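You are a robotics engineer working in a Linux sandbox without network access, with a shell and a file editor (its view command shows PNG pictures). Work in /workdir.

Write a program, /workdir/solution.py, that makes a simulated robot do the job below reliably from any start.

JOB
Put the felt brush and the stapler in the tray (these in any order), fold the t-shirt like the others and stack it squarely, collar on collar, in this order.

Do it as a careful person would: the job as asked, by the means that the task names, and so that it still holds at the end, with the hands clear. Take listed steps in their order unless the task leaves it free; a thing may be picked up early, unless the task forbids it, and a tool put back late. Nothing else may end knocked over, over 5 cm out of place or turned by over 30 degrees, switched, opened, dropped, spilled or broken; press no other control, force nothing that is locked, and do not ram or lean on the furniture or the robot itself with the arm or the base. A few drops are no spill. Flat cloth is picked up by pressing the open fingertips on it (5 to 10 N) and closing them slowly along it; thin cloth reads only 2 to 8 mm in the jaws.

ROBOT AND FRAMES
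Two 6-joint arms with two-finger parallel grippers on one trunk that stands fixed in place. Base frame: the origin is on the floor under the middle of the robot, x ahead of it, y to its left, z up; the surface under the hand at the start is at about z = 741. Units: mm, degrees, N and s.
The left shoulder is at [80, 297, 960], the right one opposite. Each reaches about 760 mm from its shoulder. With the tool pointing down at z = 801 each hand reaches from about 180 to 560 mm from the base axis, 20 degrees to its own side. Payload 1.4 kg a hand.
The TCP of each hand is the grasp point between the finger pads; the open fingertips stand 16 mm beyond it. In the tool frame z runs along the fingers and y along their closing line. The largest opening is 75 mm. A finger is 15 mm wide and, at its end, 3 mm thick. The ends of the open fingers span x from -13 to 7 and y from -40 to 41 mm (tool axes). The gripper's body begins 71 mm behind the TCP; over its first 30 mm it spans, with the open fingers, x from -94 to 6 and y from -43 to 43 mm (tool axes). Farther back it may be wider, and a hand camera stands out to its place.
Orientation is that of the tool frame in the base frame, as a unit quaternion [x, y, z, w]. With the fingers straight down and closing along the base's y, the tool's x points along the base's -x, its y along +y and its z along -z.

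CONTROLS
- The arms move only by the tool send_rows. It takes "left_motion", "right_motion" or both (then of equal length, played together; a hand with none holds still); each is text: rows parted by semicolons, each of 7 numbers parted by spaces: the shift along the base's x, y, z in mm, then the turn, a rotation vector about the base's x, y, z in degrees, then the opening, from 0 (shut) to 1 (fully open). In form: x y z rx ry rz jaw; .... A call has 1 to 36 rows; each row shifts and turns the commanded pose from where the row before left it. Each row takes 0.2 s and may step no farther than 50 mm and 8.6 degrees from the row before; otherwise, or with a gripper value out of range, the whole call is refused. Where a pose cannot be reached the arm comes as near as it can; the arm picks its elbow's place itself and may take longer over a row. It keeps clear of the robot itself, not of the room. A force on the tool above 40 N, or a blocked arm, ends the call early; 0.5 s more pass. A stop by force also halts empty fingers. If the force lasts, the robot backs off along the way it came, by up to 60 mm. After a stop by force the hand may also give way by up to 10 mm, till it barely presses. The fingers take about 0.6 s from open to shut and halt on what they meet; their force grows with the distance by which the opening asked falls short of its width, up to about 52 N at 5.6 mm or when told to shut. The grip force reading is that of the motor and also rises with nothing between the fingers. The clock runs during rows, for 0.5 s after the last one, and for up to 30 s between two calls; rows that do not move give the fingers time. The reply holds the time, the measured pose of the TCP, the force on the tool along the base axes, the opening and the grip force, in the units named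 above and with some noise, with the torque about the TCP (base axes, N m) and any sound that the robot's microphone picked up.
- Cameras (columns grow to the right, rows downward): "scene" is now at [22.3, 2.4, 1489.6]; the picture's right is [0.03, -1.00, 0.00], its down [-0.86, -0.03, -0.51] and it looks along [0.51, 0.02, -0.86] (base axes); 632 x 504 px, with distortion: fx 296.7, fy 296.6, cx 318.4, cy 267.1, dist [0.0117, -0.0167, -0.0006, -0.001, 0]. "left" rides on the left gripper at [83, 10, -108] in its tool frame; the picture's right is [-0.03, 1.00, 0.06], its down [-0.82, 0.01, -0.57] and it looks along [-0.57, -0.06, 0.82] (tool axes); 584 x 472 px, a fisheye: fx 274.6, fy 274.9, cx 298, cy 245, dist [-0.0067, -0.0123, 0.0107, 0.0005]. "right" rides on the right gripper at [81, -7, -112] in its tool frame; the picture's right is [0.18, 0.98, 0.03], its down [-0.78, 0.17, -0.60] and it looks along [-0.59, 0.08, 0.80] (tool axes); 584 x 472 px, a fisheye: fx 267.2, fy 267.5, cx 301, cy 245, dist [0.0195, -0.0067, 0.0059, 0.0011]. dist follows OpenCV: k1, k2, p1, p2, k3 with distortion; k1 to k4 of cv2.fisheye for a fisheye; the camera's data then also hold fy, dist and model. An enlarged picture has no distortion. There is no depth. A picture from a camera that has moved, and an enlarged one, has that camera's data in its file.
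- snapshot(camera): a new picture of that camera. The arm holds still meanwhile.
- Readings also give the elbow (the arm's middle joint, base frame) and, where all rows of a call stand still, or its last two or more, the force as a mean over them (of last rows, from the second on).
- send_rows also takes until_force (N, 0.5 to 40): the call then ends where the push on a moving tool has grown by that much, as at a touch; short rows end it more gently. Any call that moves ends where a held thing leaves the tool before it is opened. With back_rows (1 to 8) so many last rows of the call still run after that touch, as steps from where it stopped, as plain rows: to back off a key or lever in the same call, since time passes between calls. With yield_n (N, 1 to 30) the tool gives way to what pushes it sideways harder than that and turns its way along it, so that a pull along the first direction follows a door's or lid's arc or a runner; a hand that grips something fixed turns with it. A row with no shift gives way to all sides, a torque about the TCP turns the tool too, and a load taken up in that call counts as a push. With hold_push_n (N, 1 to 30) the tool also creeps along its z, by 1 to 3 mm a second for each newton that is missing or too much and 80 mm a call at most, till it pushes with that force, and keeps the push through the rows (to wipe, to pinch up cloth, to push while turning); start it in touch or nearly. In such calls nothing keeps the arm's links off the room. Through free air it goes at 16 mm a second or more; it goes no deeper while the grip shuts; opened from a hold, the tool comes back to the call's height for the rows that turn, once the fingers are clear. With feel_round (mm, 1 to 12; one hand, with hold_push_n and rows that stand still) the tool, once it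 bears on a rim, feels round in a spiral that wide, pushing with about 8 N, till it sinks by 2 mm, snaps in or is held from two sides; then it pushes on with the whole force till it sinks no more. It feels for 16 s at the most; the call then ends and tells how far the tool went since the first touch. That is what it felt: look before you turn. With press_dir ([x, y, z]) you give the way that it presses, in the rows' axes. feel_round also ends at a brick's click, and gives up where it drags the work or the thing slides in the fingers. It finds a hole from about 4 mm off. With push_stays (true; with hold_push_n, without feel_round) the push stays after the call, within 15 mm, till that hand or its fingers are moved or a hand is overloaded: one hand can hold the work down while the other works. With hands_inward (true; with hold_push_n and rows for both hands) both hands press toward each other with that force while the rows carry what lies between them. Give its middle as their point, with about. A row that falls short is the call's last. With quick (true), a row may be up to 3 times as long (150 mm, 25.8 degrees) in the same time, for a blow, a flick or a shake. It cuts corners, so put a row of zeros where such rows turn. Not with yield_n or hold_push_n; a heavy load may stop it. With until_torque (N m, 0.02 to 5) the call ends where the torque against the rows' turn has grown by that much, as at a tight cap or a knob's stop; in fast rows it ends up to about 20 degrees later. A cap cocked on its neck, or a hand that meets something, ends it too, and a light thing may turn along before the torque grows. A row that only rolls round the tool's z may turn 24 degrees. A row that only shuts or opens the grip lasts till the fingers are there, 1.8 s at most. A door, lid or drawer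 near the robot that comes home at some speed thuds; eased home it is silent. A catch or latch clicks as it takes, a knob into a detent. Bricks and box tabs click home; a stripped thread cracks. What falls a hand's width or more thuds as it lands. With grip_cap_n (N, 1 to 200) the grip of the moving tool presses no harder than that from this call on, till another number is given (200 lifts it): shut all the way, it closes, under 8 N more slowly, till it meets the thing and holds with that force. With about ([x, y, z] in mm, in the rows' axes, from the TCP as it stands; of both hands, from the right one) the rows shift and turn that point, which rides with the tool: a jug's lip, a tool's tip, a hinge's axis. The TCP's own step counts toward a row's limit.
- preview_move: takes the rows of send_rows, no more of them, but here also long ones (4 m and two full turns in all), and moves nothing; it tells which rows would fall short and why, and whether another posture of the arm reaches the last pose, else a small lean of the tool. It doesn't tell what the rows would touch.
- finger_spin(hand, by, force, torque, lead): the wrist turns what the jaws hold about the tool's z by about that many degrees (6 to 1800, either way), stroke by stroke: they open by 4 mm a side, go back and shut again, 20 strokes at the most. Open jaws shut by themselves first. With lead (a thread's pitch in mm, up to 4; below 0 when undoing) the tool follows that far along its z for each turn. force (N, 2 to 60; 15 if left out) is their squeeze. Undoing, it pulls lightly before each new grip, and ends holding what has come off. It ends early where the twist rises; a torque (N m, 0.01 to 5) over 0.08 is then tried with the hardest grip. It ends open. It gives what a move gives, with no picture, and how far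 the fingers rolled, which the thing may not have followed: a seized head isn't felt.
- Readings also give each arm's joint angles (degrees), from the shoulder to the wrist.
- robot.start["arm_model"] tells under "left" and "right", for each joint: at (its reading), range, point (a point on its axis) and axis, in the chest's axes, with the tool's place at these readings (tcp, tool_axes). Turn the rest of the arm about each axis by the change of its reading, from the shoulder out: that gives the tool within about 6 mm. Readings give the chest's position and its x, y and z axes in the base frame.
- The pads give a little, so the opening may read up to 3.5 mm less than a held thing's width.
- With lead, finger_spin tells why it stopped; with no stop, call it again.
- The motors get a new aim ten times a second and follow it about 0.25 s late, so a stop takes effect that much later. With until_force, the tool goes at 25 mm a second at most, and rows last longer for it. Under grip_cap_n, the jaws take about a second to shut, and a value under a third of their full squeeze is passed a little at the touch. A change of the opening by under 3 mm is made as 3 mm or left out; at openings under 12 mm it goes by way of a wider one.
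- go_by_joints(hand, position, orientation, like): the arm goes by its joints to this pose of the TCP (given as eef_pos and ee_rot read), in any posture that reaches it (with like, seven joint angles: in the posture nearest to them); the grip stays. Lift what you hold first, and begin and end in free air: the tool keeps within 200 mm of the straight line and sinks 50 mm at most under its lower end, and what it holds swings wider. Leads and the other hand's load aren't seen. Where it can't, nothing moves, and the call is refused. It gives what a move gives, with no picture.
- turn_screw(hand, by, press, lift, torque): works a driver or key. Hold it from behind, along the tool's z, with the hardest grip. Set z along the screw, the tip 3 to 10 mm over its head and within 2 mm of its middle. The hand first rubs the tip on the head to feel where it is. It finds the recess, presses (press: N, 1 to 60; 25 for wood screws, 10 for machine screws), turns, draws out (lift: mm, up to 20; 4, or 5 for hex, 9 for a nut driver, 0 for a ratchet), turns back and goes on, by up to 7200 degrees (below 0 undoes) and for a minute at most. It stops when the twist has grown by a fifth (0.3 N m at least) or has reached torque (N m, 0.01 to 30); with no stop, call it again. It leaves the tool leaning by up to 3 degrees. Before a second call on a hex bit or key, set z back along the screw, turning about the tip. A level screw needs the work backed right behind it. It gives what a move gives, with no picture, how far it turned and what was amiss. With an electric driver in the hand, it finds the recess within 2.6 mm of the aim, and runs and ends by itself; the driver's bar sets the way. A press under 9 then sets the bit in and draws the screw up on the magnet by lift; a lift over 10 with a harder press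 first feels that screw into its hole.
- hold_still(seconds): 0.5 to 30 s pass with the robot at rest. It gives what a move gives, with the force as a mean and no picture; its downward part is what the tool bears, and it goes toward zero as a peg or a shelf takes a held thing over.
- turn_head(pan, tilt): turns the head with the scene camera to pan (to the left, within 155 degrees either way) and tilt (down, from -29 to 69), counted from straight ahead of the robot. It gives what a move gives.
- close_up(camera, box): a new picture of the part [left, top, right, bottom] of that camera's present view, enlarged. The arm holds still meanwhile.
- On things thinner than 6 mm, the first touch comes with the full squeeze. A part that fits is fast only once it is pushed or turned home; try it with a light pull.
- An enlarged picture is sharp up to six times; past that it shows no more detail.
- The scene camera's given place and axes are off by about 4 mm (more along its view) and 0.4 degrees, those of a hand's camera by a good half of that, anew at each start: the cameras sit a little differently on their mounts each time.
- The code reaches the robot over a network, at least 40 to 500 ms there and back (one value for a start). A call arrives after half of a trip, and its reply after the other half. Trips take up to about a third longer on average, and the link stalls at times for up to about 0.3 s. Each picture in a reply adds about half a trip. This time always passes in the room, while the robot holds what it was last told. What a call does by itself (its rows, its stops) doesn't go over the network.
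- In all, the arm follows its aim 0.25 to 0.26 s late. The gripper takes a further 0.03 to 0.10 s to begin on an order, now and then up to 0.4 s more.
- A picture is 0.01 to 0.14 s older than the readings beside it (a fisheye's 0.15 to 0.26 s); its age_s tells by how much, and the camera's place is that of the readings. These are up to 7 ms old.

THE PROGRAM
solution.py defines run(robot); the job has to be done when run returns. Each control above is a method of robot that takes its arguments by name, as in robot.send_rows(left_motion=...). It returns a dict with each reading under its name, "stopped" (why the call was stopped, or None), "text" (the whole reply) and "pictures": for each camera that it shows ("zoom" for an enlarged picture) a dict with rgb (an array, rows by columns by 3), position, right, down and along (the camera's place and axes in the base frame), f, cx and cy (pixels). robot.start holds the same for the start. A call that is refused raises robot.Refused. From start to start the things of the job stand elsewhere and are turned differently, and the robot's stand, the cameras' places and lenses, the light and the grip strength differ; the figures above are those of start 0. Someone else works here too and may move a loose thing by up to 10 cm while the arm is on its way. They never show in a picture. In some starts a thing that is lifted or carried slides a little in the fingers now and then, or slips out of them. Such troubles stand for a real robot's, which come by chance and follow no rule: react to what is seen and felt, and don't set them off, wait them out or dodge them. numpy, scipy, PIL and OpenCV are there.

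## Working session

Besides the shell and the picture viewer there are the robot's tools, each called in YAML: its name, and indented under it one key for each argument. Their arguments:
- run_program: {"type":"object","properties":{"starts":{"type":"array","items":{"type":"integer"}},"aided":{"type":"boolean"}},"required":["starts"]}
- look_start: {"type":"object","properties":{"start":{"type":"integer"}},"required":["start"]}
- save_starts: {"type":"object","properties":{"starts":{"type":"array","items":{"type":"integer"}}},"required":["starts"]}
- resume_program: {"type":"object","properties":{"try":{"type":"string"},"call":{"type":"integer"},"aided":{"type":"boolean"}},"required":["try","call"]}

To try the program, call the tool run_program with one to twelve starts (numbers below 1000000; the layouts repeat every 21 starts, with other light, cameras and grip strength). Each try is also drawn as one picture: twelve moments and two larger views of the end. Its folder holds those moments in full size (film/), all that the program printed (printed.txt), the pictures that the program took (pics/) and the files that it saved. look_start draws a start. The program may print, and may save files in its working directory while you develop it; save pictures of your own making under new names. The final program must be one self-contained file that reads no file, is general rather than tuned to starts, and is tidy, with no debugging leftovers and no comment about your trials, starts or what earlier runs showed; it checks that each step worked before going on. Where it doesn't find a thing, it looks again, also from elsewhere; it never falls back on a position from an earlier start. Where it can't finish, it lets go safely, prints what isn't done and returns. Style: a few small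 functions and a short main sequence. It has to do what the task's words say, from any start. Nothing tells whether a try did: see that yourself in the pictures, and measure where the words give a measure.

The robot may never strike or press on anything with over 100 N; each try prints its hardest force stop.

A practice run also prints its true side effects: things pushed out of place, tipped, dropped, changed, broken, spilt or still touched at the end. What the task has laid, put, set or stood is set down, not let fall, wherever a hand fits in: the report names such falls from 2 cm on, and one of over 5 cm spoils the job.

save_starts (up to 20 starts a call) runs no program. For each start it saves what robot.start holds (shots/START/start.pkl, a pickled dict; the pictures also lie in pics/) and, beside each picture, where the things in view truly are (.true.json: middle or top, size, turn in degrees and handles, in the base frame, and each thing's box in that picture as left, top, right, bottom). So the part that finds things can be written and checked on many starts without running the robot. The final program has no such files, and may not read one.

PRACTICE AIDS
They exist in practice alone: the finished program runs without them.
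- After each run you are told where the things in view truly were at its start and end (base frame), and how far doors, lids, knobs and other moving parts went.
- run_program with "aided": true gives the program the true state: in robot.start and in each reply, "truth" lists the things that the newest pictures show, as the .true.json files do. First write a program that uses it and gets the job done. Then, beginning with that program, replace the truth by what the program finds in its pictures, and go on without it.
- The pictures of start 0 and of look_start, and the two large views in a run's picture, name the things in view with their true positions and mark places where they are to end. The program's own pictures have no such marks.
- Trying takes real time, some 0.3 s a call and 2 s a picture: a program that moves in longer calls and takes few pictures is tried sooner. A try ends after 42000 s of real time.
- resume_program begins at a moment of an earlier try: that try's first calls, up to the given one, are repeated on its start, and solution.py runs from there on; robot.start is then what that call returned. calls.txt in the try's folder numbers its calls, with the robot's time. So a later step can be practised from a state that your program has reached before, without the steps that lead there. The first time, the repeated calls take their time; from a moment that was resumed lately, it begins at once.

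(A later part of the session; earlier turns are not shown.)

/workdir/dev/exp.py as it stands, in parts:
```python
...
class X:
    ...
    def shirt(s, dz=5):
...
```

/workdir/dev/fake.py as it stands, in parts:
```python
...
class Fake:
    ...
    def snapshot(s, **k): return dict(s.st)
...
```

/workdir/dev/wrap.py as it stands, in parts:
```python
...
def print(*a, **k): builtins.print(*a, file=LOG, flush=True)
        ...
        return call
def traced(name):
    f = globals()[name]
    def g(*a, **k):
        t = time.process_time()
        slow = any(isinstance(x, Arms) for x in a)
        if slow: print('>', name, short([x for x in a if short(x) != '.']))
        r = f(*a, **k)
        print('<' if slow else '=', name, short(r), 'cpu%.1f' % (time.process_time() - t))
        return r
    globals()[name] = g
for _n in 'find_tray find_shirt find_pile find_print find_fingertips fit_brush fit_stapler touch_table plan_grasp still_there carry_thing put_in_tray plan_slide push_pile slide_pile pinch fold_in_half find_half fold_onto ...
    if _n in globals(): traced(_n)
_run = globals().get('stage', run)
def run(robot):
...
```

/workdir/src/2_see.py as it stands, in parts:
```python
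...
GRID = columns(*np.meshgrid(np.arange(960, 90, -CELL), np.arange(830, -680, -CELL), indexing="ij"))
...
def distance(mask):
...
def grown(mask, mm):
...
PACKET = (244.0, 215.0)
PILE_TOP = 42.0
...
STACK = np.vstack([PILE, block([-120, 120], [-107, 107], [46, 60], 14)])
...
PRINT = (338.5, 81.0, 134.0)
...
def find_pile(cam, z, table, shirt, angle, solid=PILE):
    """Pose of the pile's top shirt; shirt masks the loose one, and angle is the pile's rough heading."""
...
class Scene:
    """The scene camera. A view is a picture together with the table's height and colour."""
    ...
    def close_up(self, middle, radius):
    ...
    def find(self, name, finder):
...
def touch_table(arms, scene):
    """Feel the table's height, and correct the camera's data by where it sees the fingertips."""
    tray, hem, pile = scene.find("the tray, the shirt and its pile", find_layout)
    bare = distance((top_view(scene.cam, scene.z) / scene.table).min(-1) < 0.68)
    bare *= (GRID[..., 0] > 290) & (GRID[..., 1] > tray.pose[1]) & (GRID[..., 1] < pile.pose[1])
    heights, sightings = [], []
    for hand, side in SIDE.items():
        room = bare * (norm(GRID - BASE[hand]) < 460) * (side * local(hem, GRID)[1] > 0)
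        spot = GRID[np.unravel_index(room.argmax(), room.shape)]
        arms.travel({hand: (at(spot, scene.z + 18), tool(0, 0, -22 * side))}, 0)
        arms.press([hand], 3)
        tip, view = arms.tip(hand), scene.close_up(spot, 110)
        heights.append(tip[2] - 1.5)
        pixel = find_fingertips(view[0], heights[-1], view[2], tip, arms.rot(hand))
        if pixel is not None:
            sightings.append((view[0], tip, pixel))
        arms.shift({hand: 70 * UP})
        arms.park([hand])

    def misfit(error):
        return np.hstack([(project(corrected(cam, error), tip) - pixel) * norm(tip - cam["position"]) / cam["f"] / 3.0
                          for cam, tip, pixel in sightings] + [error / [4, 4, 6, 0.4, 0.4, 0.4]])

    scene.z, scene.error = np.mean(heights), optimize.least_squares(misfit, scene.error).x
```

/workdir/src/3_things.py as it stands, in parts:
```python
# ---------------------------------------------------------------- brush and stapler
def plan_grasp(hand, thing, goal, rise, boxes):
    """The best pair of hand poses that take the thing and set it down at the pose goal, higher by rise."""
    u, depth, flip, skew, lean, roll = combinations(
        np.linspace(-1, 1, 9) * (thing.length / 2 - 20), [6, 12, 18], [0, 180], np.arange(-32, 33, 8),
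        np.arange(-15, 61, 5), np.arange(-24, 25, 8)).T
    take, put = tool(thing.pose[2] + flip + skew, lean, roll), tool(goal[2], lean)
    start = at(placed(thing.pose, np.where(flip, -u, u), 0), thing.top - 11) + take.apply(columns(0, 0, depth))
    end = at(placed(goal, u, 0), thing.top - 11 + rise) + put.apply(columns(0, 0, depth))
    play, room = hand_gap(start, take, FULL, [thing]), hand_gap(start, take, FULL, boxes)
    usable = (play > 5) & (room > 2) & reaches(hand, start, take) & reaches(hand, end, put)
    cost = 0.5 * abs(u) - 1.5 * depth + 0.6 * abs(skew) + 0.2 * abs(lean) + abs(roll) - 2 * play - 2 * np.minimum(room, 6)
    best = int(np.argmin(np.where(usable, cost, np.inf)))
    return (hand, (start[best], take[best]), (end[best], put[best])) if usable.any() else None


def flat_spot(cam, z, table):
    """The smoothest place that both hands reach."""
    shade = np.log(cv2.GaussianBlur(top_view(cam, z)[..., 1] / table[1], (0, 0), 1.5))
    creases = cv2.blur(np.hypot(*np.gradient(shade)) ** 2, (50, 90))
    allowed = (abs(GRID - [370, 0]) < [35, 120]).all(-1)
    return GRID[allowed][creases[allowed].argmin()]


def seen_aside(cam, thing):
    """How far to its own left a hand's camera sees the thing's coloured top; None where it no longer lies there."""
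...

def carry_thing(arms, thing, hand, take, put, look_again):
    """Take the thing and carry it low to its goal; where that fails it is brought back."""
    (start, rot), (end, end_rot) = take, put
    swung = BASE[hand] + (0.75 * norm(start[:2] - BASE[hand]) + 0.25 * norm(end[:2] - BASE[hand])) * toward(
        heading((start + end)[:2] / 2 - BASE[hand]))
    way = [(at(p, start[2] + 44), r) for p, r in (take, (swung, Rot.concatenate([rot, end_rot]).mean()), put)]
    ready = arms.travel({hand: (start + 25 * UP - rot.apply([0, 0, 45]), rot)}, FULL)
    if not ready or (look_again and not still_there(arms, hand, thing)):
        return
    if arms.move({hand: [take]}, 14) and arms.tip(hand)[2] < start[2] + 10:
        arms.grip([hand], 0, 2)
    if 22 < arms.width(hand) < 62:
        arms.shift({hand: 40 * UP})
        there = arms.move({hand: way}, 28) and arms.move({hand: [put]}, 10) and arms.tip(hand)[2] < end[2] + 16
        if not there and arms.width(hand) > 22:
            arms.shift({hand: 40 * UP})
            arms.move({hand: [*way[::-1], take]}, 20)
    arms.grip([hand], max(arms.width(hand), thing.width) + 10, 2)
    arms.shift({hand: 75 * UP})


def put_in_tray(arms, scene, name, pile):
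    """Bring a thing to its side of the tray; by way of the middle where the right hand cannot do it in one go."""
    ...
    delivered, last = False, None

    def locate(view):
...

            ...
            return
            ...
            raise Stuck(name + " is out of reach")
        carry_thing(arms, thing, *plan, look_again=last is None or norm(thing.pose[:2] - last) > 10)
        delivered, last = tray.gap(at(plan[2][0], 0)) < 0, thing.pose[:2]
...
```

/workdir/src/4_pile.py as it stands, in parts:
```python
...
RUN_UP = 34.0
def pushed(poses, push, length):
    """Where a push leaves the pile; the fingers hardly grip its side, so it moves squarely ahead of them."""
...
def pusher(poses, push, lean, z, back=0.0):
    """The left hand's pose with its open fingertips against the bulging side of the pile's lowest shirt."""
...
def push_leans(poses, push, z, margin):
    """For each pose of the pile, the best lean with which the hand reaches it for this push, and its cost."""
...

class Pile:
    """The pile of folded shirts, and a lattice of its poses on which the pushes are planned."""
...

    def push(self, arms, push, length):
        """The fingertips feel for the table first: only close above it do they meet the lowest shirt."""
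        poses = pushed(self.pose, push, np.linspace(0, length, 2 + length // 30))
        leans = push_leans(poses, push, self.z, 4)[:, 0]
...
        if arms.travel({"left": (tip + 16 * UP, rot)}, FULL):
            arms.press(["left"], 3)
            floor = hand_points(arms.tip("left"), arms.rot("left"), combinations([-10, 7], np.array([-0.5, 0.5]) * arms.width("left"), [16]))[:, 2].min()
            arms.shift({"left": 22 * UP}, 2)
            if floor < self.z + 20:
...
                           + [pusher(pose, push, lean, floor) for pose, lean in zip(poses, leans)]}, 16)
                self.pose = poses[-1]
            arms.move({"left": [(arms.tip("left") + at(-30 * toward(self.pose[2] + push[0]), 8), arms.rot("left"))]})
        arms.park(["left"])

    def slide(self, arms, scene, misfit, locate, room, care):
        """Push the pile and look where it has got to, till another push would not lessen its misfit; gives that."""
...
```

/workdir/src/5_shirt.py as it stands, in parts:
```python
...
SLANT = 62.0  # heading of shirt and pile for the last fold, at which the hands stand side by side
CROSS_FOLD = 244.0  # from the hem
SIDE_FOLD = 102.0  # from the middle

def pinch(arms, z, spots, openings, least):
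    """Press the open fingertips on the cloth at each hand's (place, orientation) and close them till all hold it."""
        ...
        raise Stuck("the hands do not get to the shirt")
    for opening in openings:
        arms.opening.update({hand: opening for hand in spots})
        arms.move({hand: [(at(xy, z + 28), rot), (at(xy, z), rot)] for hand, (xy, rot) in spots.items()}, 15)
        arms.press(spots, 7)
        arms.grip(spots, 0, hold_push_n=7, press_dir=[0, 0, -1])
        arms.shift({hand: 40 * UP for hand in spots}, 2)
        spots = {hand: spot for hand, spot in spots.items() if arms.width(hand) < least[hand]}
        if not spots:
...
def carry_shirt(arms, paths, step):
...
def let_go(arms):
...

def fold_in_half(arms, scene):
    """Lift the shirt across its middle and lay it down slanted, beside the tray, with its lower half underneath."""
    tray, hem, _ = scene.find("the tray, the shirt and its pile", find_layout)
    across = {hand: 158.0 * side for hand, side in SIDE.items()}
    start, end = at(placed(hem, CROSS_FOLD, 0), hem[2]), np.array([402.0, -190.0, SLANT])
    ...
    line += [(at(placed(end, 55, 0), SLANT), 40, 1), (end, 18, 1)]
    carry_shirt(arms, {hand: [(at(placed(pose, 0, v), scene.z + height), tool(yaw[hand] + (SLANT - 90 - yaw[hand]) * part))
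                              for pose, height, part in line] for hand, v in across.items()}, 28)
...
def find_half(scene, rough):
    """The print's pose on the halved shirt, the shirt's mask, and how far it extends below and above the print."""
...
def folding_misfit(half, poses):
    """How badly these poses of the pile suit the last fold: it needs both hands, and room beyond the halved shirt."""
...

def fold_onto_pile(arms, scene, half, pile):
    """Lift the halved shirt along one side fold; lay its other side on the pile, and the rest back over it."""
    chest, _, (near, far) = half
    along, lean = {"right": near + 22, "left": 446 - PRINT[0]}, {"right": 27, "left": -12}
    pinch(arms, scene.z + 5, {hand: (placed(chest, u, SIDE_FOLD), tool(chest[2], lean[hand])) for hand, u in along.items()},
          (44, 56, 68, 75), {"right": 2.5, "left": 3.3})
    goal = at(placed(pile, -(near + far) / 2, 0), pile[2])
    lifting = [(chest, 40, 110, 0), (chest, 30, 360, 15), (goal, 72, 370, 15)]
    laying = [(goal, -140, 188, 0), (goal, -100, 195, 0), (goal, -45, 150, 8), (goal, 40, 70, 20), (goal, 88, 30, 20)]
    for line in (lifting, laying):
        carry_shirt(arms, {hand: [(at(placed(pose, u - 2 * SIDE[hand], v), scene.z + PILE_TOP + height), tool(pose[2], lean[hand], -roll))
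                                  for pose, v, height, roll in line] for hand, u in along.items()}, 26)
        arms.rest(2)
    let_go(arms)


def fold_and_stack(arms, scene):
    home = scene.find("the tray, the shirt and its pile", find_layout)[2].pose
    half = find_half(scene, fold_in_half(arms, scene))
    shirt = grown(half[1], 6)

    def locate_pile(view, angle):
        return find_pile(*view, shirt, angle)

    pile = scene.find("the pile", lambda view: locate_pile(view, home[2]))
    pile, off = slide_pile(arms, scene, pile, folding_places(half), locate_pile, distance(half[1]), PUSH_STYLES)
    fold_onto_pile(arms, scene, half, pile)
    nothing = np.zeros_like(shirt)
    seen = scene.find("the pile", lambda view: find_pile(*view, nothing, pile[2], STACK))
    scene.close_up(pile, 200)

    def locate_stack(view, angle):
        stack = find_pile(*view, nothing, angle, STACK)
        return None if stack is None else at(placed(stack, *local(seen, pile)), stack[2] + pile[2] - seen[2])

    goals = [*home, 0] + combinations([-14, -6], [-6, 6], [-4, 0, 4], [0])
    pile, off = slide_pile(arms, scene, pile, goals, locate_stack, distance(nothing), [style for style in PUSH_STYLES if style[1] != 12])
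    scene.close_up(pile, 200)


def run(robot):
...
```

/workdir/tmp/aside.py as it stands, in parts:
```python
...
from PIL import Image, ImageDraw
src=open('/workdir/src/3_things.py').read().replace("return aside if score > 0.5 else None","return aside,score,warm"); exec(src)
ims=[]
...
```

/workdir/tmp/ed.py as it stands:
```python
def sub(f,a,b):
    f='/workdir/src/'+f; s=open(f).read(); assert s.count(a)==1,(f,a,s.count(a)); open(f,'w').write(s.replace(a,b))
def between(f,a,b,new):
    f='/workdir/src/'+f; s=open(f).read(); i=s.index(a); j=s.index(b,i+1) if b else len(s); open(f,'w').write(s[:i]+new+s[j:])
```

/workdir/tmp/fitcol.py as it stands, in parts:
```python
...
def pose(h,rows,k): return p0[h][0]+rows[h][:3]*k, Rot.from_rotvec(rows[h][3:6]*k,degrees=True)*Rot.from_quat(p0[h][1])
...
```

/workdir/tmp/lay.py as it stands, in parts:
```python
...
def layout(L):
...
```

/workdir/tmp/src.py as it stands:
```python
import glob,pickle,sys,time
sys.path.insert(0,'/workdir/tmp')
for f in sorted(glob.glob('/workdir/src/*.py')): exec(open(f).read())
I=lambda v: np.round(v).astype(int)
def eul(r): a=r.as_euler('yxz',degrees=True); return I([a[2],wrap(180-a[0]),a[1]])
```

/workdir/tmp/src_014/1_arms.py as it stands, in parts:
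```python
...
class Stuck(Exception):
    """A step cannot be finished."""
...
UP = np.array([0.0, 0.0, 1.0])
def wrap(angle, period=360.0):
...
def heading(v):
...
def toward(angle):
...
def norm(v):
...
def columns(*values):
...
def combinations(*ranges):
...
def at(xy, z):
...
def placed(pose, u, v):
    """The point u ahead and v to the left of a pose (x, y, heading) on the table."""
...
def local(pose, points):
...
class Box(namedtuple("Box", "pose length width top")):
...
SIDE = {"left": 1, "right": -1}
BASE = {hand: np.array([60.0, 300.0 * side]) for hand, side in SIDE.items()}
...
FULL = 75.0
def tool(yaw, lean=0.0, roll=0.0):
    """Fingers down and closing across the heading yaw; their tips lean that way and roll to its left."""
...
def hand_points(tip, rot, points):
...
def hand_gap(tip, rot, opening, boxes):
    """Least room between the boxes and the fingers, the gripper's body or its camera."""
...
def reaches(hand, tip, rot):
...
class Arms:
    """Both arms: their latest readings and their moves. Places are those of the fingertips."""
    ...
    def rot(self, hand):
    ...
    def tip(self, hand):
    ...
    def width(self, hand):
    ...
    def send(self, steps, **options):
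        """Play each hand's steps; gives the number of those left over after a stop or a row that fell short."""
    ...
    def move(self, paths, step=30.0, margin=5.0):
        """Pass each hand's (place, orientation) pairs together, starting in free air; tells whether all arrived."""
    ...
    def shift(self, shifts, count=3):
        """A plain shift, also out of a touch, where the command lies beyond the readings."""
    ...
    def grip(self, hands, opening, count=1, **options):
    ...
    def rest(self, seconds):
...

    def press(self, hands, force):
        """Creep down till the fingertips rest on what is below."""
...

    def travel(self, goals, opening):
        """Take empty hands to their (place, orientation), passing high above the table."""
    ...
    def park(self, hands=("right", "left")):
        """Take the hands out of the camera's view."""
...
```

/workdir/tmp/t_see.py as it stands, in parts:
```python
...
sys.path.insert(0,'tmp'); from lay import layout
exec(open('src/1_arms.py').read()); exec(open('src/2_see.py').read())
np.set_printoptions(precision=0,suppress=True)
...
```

```bash
cd /workdir && cat > tmp/e.py <<'E'
exec(open('/workdir/tmp/ed.py').read())
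f='3_things.py'
between(f,"def plan_grasp(","def flat_spot(",'''def plan_grasp(hand, thing, goal, rise, boxes):
    """The best pair of hand poses that take the thing and set it down at the pose goal, higher by rise."""
    u, sink, flip, skew, lean, roll = combinations(
        np.linspace(-1, 1, 9) * (thing.length / 2 - 18), [13, 18, 23, 28], [0, 180], np.arange(-32, 33, 8),
        np.arange(-15, 61, 5), np.arange(-32, 33, 8)).T
    take, put = tool(thing.pose[2] + flip + skew, lean, roll), tool(goal[2], lean)
    _, tilt, steepness = abs(take.as_matrix()[:, 2].T)
    depth = columns(0, 0, (sink - 11 + tilt * thing.width / 2) / steepness)
    start = at(placed(thing.pose, np.where(flip, -u, u), 0), thing.top - 11) + take.apply(depth)
    end = at(placed(goal, u, 0), thing.top - 11 + rise) + put.apply(depth)
    play, room = hand_gap(start, take, FULL, [thing]), hand_gap(start, take, FULL, boxes)
    usable = (play > 4) & (room > 3) & (abs(local(thing.pose, start)[0]) < thing.length / 2 - 10)
    usable &= reaches(hand, start, take) & reaches(hand, end, put)
    cost = 0.5 * abs(u) + 1500 / sink + 0.6 * abs(skew) + 0.2 * abs(lean) + abs(roll) - 2 * play - 2 * np.minimum(room, 8)
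    best = int(np.argmin(np.where(usable, cost, np.inf)))
    return (hand, (start[best], take[best]), (end[best], put[best])) if usable.any() else None


''')
between(f,"def carry_thing(","def put_in_tray(",'''def pick_up(arms, thing, hand, start, rot, trusting):
    """Close in on the thing by the hand's camera and grip it; tells whether the hand holds it."""
    back = 25 * UP - rot.apply([0, 0, 45])
    if not arms.travel({hand: (start + back, rot)}, FULL):
        return False
    aside = seen_aside(arms.robot.snapshot(camera=hand)["pictures"][hand], thing)
    if aside is None and not trusting:
        return False
    start = start + at((aside or 0) * toward(thing.pose[2] + 90), 0)
    if arms.move({hand: [(start + 0.7 * back, rot), (start, rot)]}, 14) and arms.tip(hand)[2] < start[2] + 12:
        arms.grip([hand], 0, 2)
    return 22 < arms.width(hand) < 62


def set_down(arms, hand, end, rot):
    """Lower the held thing; where it comes to rest too high, try a little to either side."""
    for aside, slack in ((0, 8), (-12, 11), (12, 16)):
        spot = end + rot.apply([0, aside, 0])
        if arms.move({hand: [(spot + 30 * UP, rot), (spot, rot)]}, 10) and arms.tip(hand)[2] < end[2] + slack:
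            return True
        arms.shift({hand: 40 * UP})
    return False


def carry_thing(arms, thing, hand, take, put, trusting):
    """Take the thing and carry it low to its goal; where that fails it is brought back."""
    (start, rot), (end, end_rot) = take, put
    swung = BASE[hand] + (0.75 * norm(start[:2] - BASE[hand]) + 0.25 * norm(end[:2] - BASE[hand])) * toward(
        heading((start + end)[:2] / 2 - BASE[hand]))
    way = [(at(p, start[2] + 44), r) for p, r in (take, (swung, Rot.concatenate([rot, end_rot]).mean()), put)]
    if pick_up(arms, thing, hand, start, rot, trusting):
        arms.shift({hand: 40 * UP})
        if not (arms.move({hand: way}, 28) and set_down(arms, hand, *put)) and arms.width(hand) > 22:
            arms.move({hand: [*way[::-1], take]}, 20)
    arms.grip([hand], max(arms.width(hand), thing.width) + 10, 2)
    arms.shift({hand: 75 * UP})


''')
sub(f,"look_again=last is None or norm(thing.pose[:2] - last) > 10","trusting=last is not None and norm(thing.pose[:2] - last) < 10")
E
python3 tmp/e.py; cat > tmp/t_grasp.py <<'E'
exec(open('/workdir/tmp/src.py').read()); from lay import layout
for s in map(int,sys.argv[1:]):
    D=layout(s); t=D['stapler']; p=np.array([*t['centre'][:2],t['yaw']]); z=741; pl=D.get('pile',dict(centre=[471,448],yaw=-90))
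    boxes=[Box(np.zeros(3),4000,4000,z),Box(np.array([*pl['centre'][:2],pl['yaw']+90]),*PACKET,z+45)]
    d=p[:2]-BASE['left']; o='%2d %s r %.0f rel %.0f'%(s,np.round(p),norm(d),wrap(p[2]-heading(d),180)); t0=time.time()
    B=Box(p,t['size'][0]-3,38,z+54); r=plan_grasp('left',B,np.array([380,0,0.]),3,boxes) or plan_grasp('left',B,np.array([380,0,-40.]),3,boxes)
    if r:
        a=r[1][1].as_euler('yxz',degrees=True); o+=' | u %.0f h %.0f skew %.0f lean %.0f roll %.0f play %.0f'%(local(p,r[1][0])[0],r[1][0][2]-z,wrap(a[2]-p[2],180),wrap(180-a[0]),a[1],hand_gap(r[1][0],r[1][1],75,[B]))
    print(o,'%.1fs'%(time.time()-t0))
E
python3 tmp/t_grasp.py $(seq 0 10) > tmp/o1 & python3 tmp/t_grasp.py $(seq 11 20) > tmp/o2; wait; cat tmp/o1 tmp/o2
```

```text
 0 [ 596.  554. -151.] r 593 rel 4 | u -10 h 26 skew 0 lean 30 roll 0 play 18 1.0s
 1 [725. 380. -60.] r 670 rel -67 | u 17 h 31 skew 16 lean 55 roll 16 play 7 0.7s
 2 [674. 476.   3.] r 639 rel -13 | u 17 h 26 skew -0 lean 45 roll 0 play 17 0.7s
 3 [709. 410. -69.] r 658 rel -79 | u -0 h 31 skew 0 lean 0 roll -32 play 5 0.8s
 4 [ 701.  285. -154.] r 641 rel 27 | u -17 h 26 skew 0 lean 45 roll 0 play 17 0.7s
 5 [ 663.  438. -123.] r 619 rel 44 | u -17 h 26 skew 0 lean 45 roll 0 play 17 0.7s
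 6 [679. 411. 176.] r 629 rel -14 | u 1 h 26 skew -0 lean 35 roll 0 play 18 1.0s
 7 [ 529.  526. -107.] r 521 rel 47 | u -5 h 26 skew 0 lean 15 roll 0 play 18 0.7s
 8 [ 679.  580. -128.] r 679 rel 28 | u 26 h 26 skew 0 lean 45 roll 0 play 17 0.8s
 9 [675. 454. 138.] r 634 rel -56 | u -17 h 31 skew 8 lean 55 roll 0 play 12 0.7s
10 [ 739.  298. -154.] r 679 rel 26 | u 25 h 26 skew 0 lean 45 roll 0 play 17 0.7s
11 [ 730.  327. -168.] r 671 rel 10 | u -2 h 26 skew 0 lean 45 roll 0 play 17 1.0s
12 [668. 548. -70.] r 657 rel 88 | u 1 h 31 skew -8 lean 0 roll 32 play 4 0.7s
13 [ 687.  368. -141.] r 631 rel 33 | u -17 h 26 skew 0 lean 45 roll 0 play 17 0.7s
14 [ 782.  330. -162.] r 723 rel 16 | u 27 h 31 skew 0 lean 55 roll 0 play 12 0.9s
15 [ 616.  319. -177.] r 556 rel 1 | u -6 h 26 skew 0 lean 20 roll 0 play 18 0.7s
16 [ 605.  424. -133.] r 559 rel 34 | u -8 h 26 skew 0 lean 25 roll 0 play 18 0.7s
17 [639. 417. 172.] r 591 rel -19 | u -10 h 26 skew -0 lean 30 roll 0 play 18 0.9s
18 [ 681.  455. -112.] r 640 rel 54 | u -17 h 31 skew -8 lean 55 roll 0 play 12 0.7s
19 [512. 428. -79.] r 470 rel 85 | u 0 h 26 skew -0 lean 0 roll 0 play 18 0.8s
20 [ 532.  402. -103.] r 483 rel 65 | u 0 h 26 skew 0 lean 0 roll 0 play 18 0.7s
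```

```bash
cd /workdir && cat > tmp/e.py <<'E'
exec(open('/workdir/tmp/ed.py').read())
sub('3_things.py',"(play > 4)","(play > 1)")
f='1_arms.py'
between(f,"    def press(","    def travel(",'''    def press(self, hands, force, lowest):
        """Creep down till the fingertips rest on something; tells whether they did above the lowest height."""
        for _ in range(8):
            before = {hand: self.tip(hand)[2] for hand in hands}
            if min(before.values()) < lowest:
                break
            self.send({hand: [[0] * 6] * 3 for hand in hands}, hold_push_n=force, press_dir=[0, 0, -1])
            if all(before[hand] - self.tip(hand)[2] < 2 and self.state[hand + "_force"][2] > 0.6 * force for hand in hands):
                return True
        return False

''')
sub('2_see.py','''        arms.press([hand], 3)
''','''        if not arms.press([hand], 3, scene.z - 30):
            raise Stuck("the fingers do not find the table")
''')
f='4_pile.py'
between(f,"    def push(self, arms","    def slide(",'''    def push(self, arms, push, length):
        poses = pushed(self.pose, push, np.linspace(0, length, 2 + length // 30))
        leans = push_leans(poses, push, self.z, 4)[:, 0]
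        tip, rot = pusher(poses[0], push, leans[0], self.z, RUN_UP)
        if arms.travel({"left": (tip + 16 * UP, rot)}, FULL):
            floor = feel_table(arms, self.z)
            if floor < self.z + 20:
                arms.move({"left": [pusher(poses[0], push, leans[0], floor, RUN_UP)]
                           + [pusher(pose, push, lean, floor) for pose, lean in zip(poses, leans)]}, 16)
                self.pose = poses[-1]
            arms.move({"left": [(arms.tip("left") + at(-30 * toward(self.pose[2] + push[0]), 8), arms.rot("left"))]})
        arms.park(["left"])

''')
sub(f,"class Pile:",'''def feel_table(arms, z):
    """The table's height by the left arm's present readings: only close above it do fingers meet the lowest shirt."""
    touched = arms.press(["left"], 3, z - 10)
    ends = hand_points(arms.tip("left"), arms.rot("left"), combinations([-10, 7], [-FULL / 2, FULL / 2], [16]))
    arms.shift({"left": 22 * UP}, 2)
    return ends[:, 2].min() if touched else z + 10


class Pile:''')
f='5_shirt.py'
sub(f,"CROSS_FOLD = 244.0","CROSS_FOLD = 240.0")
sub(f,"SIDE_FOLD = 102.0  # from the middle","SIDE_FOLD = 104.0  # from the middle\nTAUT = 10.0  # each hand draws outward by this, or the edge between them sags into a pleat")
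sub(f,"arms.press(spots, 7)","arms.press(spots, 7, z - 25)")
sub(f,"placed(pose, 0, v), scene.z + height","placed(pose, 0, v + TAUT * SIDE[hand]), scene.z + height")
sub(f,'''    for opening in openings:
        arms.opening''','''    for opening, demand in zip(openings, (1, 1, 1, 0.6)):
        arms.opening''')
sub(f,"< least[hand]}","< demand * least[hand]}")
between(f,"def fold_onto_pile(",None,'''def fold_onto_pile(arms, scene, half, pile):
    """Lift the halved shirt along one side fold; lay its other side on the pile, and the rest back over it."""
    chest, _, (near, far) = half
    along, lean = {"right": near + 22, "left": 442 - PRINT[0]}, {"right": 27, "left": -12}
    pinch(arms, scene.z + 5, {hand: (placed(chest, u, SIDE_FOLD), tool(chest[2], lean[hand])) for hand, u in along.items()},
          (48, 60, 72, 75), {"right": 2.5, "left": 5.0})
    goal = at(placed(pile, 4 - (near + far) / 2, 0), pile[2])
    lifting = [(chest, 40, 110, 0), (chest, 30, 360, 15), (goal, 76, 372, 15)]
    laying = [(goal, -138, 191, 0), (goal, -98, 198, 0), (goal, -42, 153, 8), (goal, 45, 72, 20), (goal, 94, 30, 20)]
    for line in (lifting, laying):
        carry_shirt(arms, {hand: [(at(placed(pose, u - 2 * SIDE[hand], v), scene.z + PILE_TOP + height - 3 * SIDE[hand]),
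                                   tool(pose[2], lean[hand], -roll)) for pose, v, height, roll in line] for hand, u in along.items()}, 26)
        arms.rest(2)
    let_go(arms)


def fetch_pile(arms, scene, pile, half):
    def locate(view, angle):
        return find_pile(*view, grown(half[1], 6), angle)

    pile.pose = scene.find("the pile", lambda view: locate(view, pile.pose[2]))
    if pile.slide(arms, scene, lambda poses: folding_misfit(half, poses), locate, distance(half[1]), care=0.05) > 1500:
        raise Stuck("the pile could not be brought into the reach of both hands")


def return_pile(arms, scene, pile):
    """The new shirt changes the pile's outline, so the pile is followed by the change from where it now appears."""
    nothing, known = np.zeros(GRID.shape[:2], bool), pile.pose
    seen = scene.find("the pile", lambda view: find_pile(*view, nothing, known[2], STACK))
    scene.close_up(known, 200)

    def locate(view, angle):
        stack = find_pile(*view, nothing, angle, STACK)
        return None if stack is None else at(placed(stack, *local(seen, known)), stack[2] + known[2] - seen[2])

    off = pile.slide(arms, scene, pile.displacement, locate, distance(nothing), care=0.25)
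    scene.close_up(pile.pose, 200)
    if off > 1500:
        raise Stuck("the pile could not be brought back to its place")


def fold_and_stack(arms, scene):
    tray, hem, stack = scene.find("the tray, the shirt and its pile", find_layout)
    half = find_half(scene, fold_in_half(arms, scene, tray, hem))
    pile = Pile(stack.pose, scene.z)
    fetch_pile(arms, scene, pile, half)
    fold_onto_pile(arms, scene, half, pile.pose)
    return_pile(arms, scene, pile)


def run(robot):
    arms, scene = Arms(robot), Scene(robot)
    arms.park()
    touch_table(arms, scene)
    pile = scene.find("the tray, the shirt and its pile", find_layout)[2]
    put_in_tray(arms, scene, "the brush", pile)
    put_in_tray(arms, scene, "the stapler", pile)
    fold_and_stack(arms, scene)
''')
sub(f,"def fold_in_half(arms, scene):","def fold_in_half(arms, scene, tray, hem):")
sub(f,'''    tray, hem, _ = scene.find("the tray, the shirt and its pile", find_layout)
''','')
s=open('/workdir/dev/wrap.py').read()
s=s.replace('''def traced(name):
    f = globals()[name]
''','''def traced(name, cls=None):
    f = getattr(cls, name) if cls else globals()[name]
''').replace("    globals()[name] = g\n","    if cls: setattr(cls, name, g)\n    else: globals()[name] = g\n")
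s=s.replace("still_there carry_thing put_in_tray plan_slide push_pile slide_pile","seen_aside pick_up set_down carry_thing put_in_tray feel_table fetch_pile return_pile").replace("_run = globals()","traced('push', Pile); traced('slide', Pile)\n_run = globals()")
open('/workdir/dev/wrap.py','w').write(s)
E
python3 tmp/e.py; cat dev/s_things.py dev/fake.py; ./build.sh things
```

```text
def stage(robot):
    arms, scene = Arms(robot), Scene(robot)
    arms.park()
    touch_table(arms, scene)
    print('z', scene.z, 'error', short(scene.error))
    pile = scene.find("the tray, the shirt and its pile", find_layout)[2]
    put_in_tray(arms, scene, "the brush", pile)
    put_in_tray(arms, scene, "the stapler", pile)
"""Kinematic stand-in for the robot: catches crashes and unreachable rows before a real try."""
import sys, pickle, json, importlib.util, numpy as np
from scipy.spatial.transform import Rotation as Rot
class Fake:
    class Refused(Exception): pass
    def __init__(s, n):
        s.start = pickle.load(open(f'/workdir/shots/{n}/start.pkl', 'rb'))
        s.start['truth'] = json.load(open(f'/workdir/shots/{n}/pics/000_scene.true.json'))['things']
        s.st = dict(s.start); s.st['text'] = ''
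    def turn_head(s, **k): return dict(s.st)
    def snapshot(s, **k): return dict(s.st)
    def close_up(s, **k): return dict(s.st)
    def send_rows(s, left_motion=None, right_motion=None, **k):
        for h, m in (('left', left_motion), ('right', right_motion)):
            if not m: continue
            R = np.array([[float(v) for v in r.split()] for r in m.split(';')])
            assert len(R) <= 36 and np.linalg.norm(R[:, :3], axis=1).max() <= 50 and np.linalg.norm(R[:, 3:6], axis=1).max() <= 8.6
            q = Rot.from_quat(s.st[h + '_ee_rot'])
            for r in R: q = Rot.from_rotvec(r[3:6], degrees=True) * q
            s.st[h + '_ee_rot'] = q.as_quat(); s.st[h + '_eef_pos'] = s.st[h + '_eef_pos'] + R[:, :3].sum(0); s.st[h + '_width'] = max(4, R[-1, 6] * 75)
        s.st['t'] += .2 * len(R) + .7
        return dict(s.st)
spec = importlib.util.spec_from_file_location('sol', '/workdir/solution.py'); sol = importlib.util.module_from_spec(spec); spec.loader.exec_module(sol)
for n in sys.argv[1:]:
    print('=====', n); sol.START = int(n); sol.run(Fake(int(n) % 21))
950 solution.py
```

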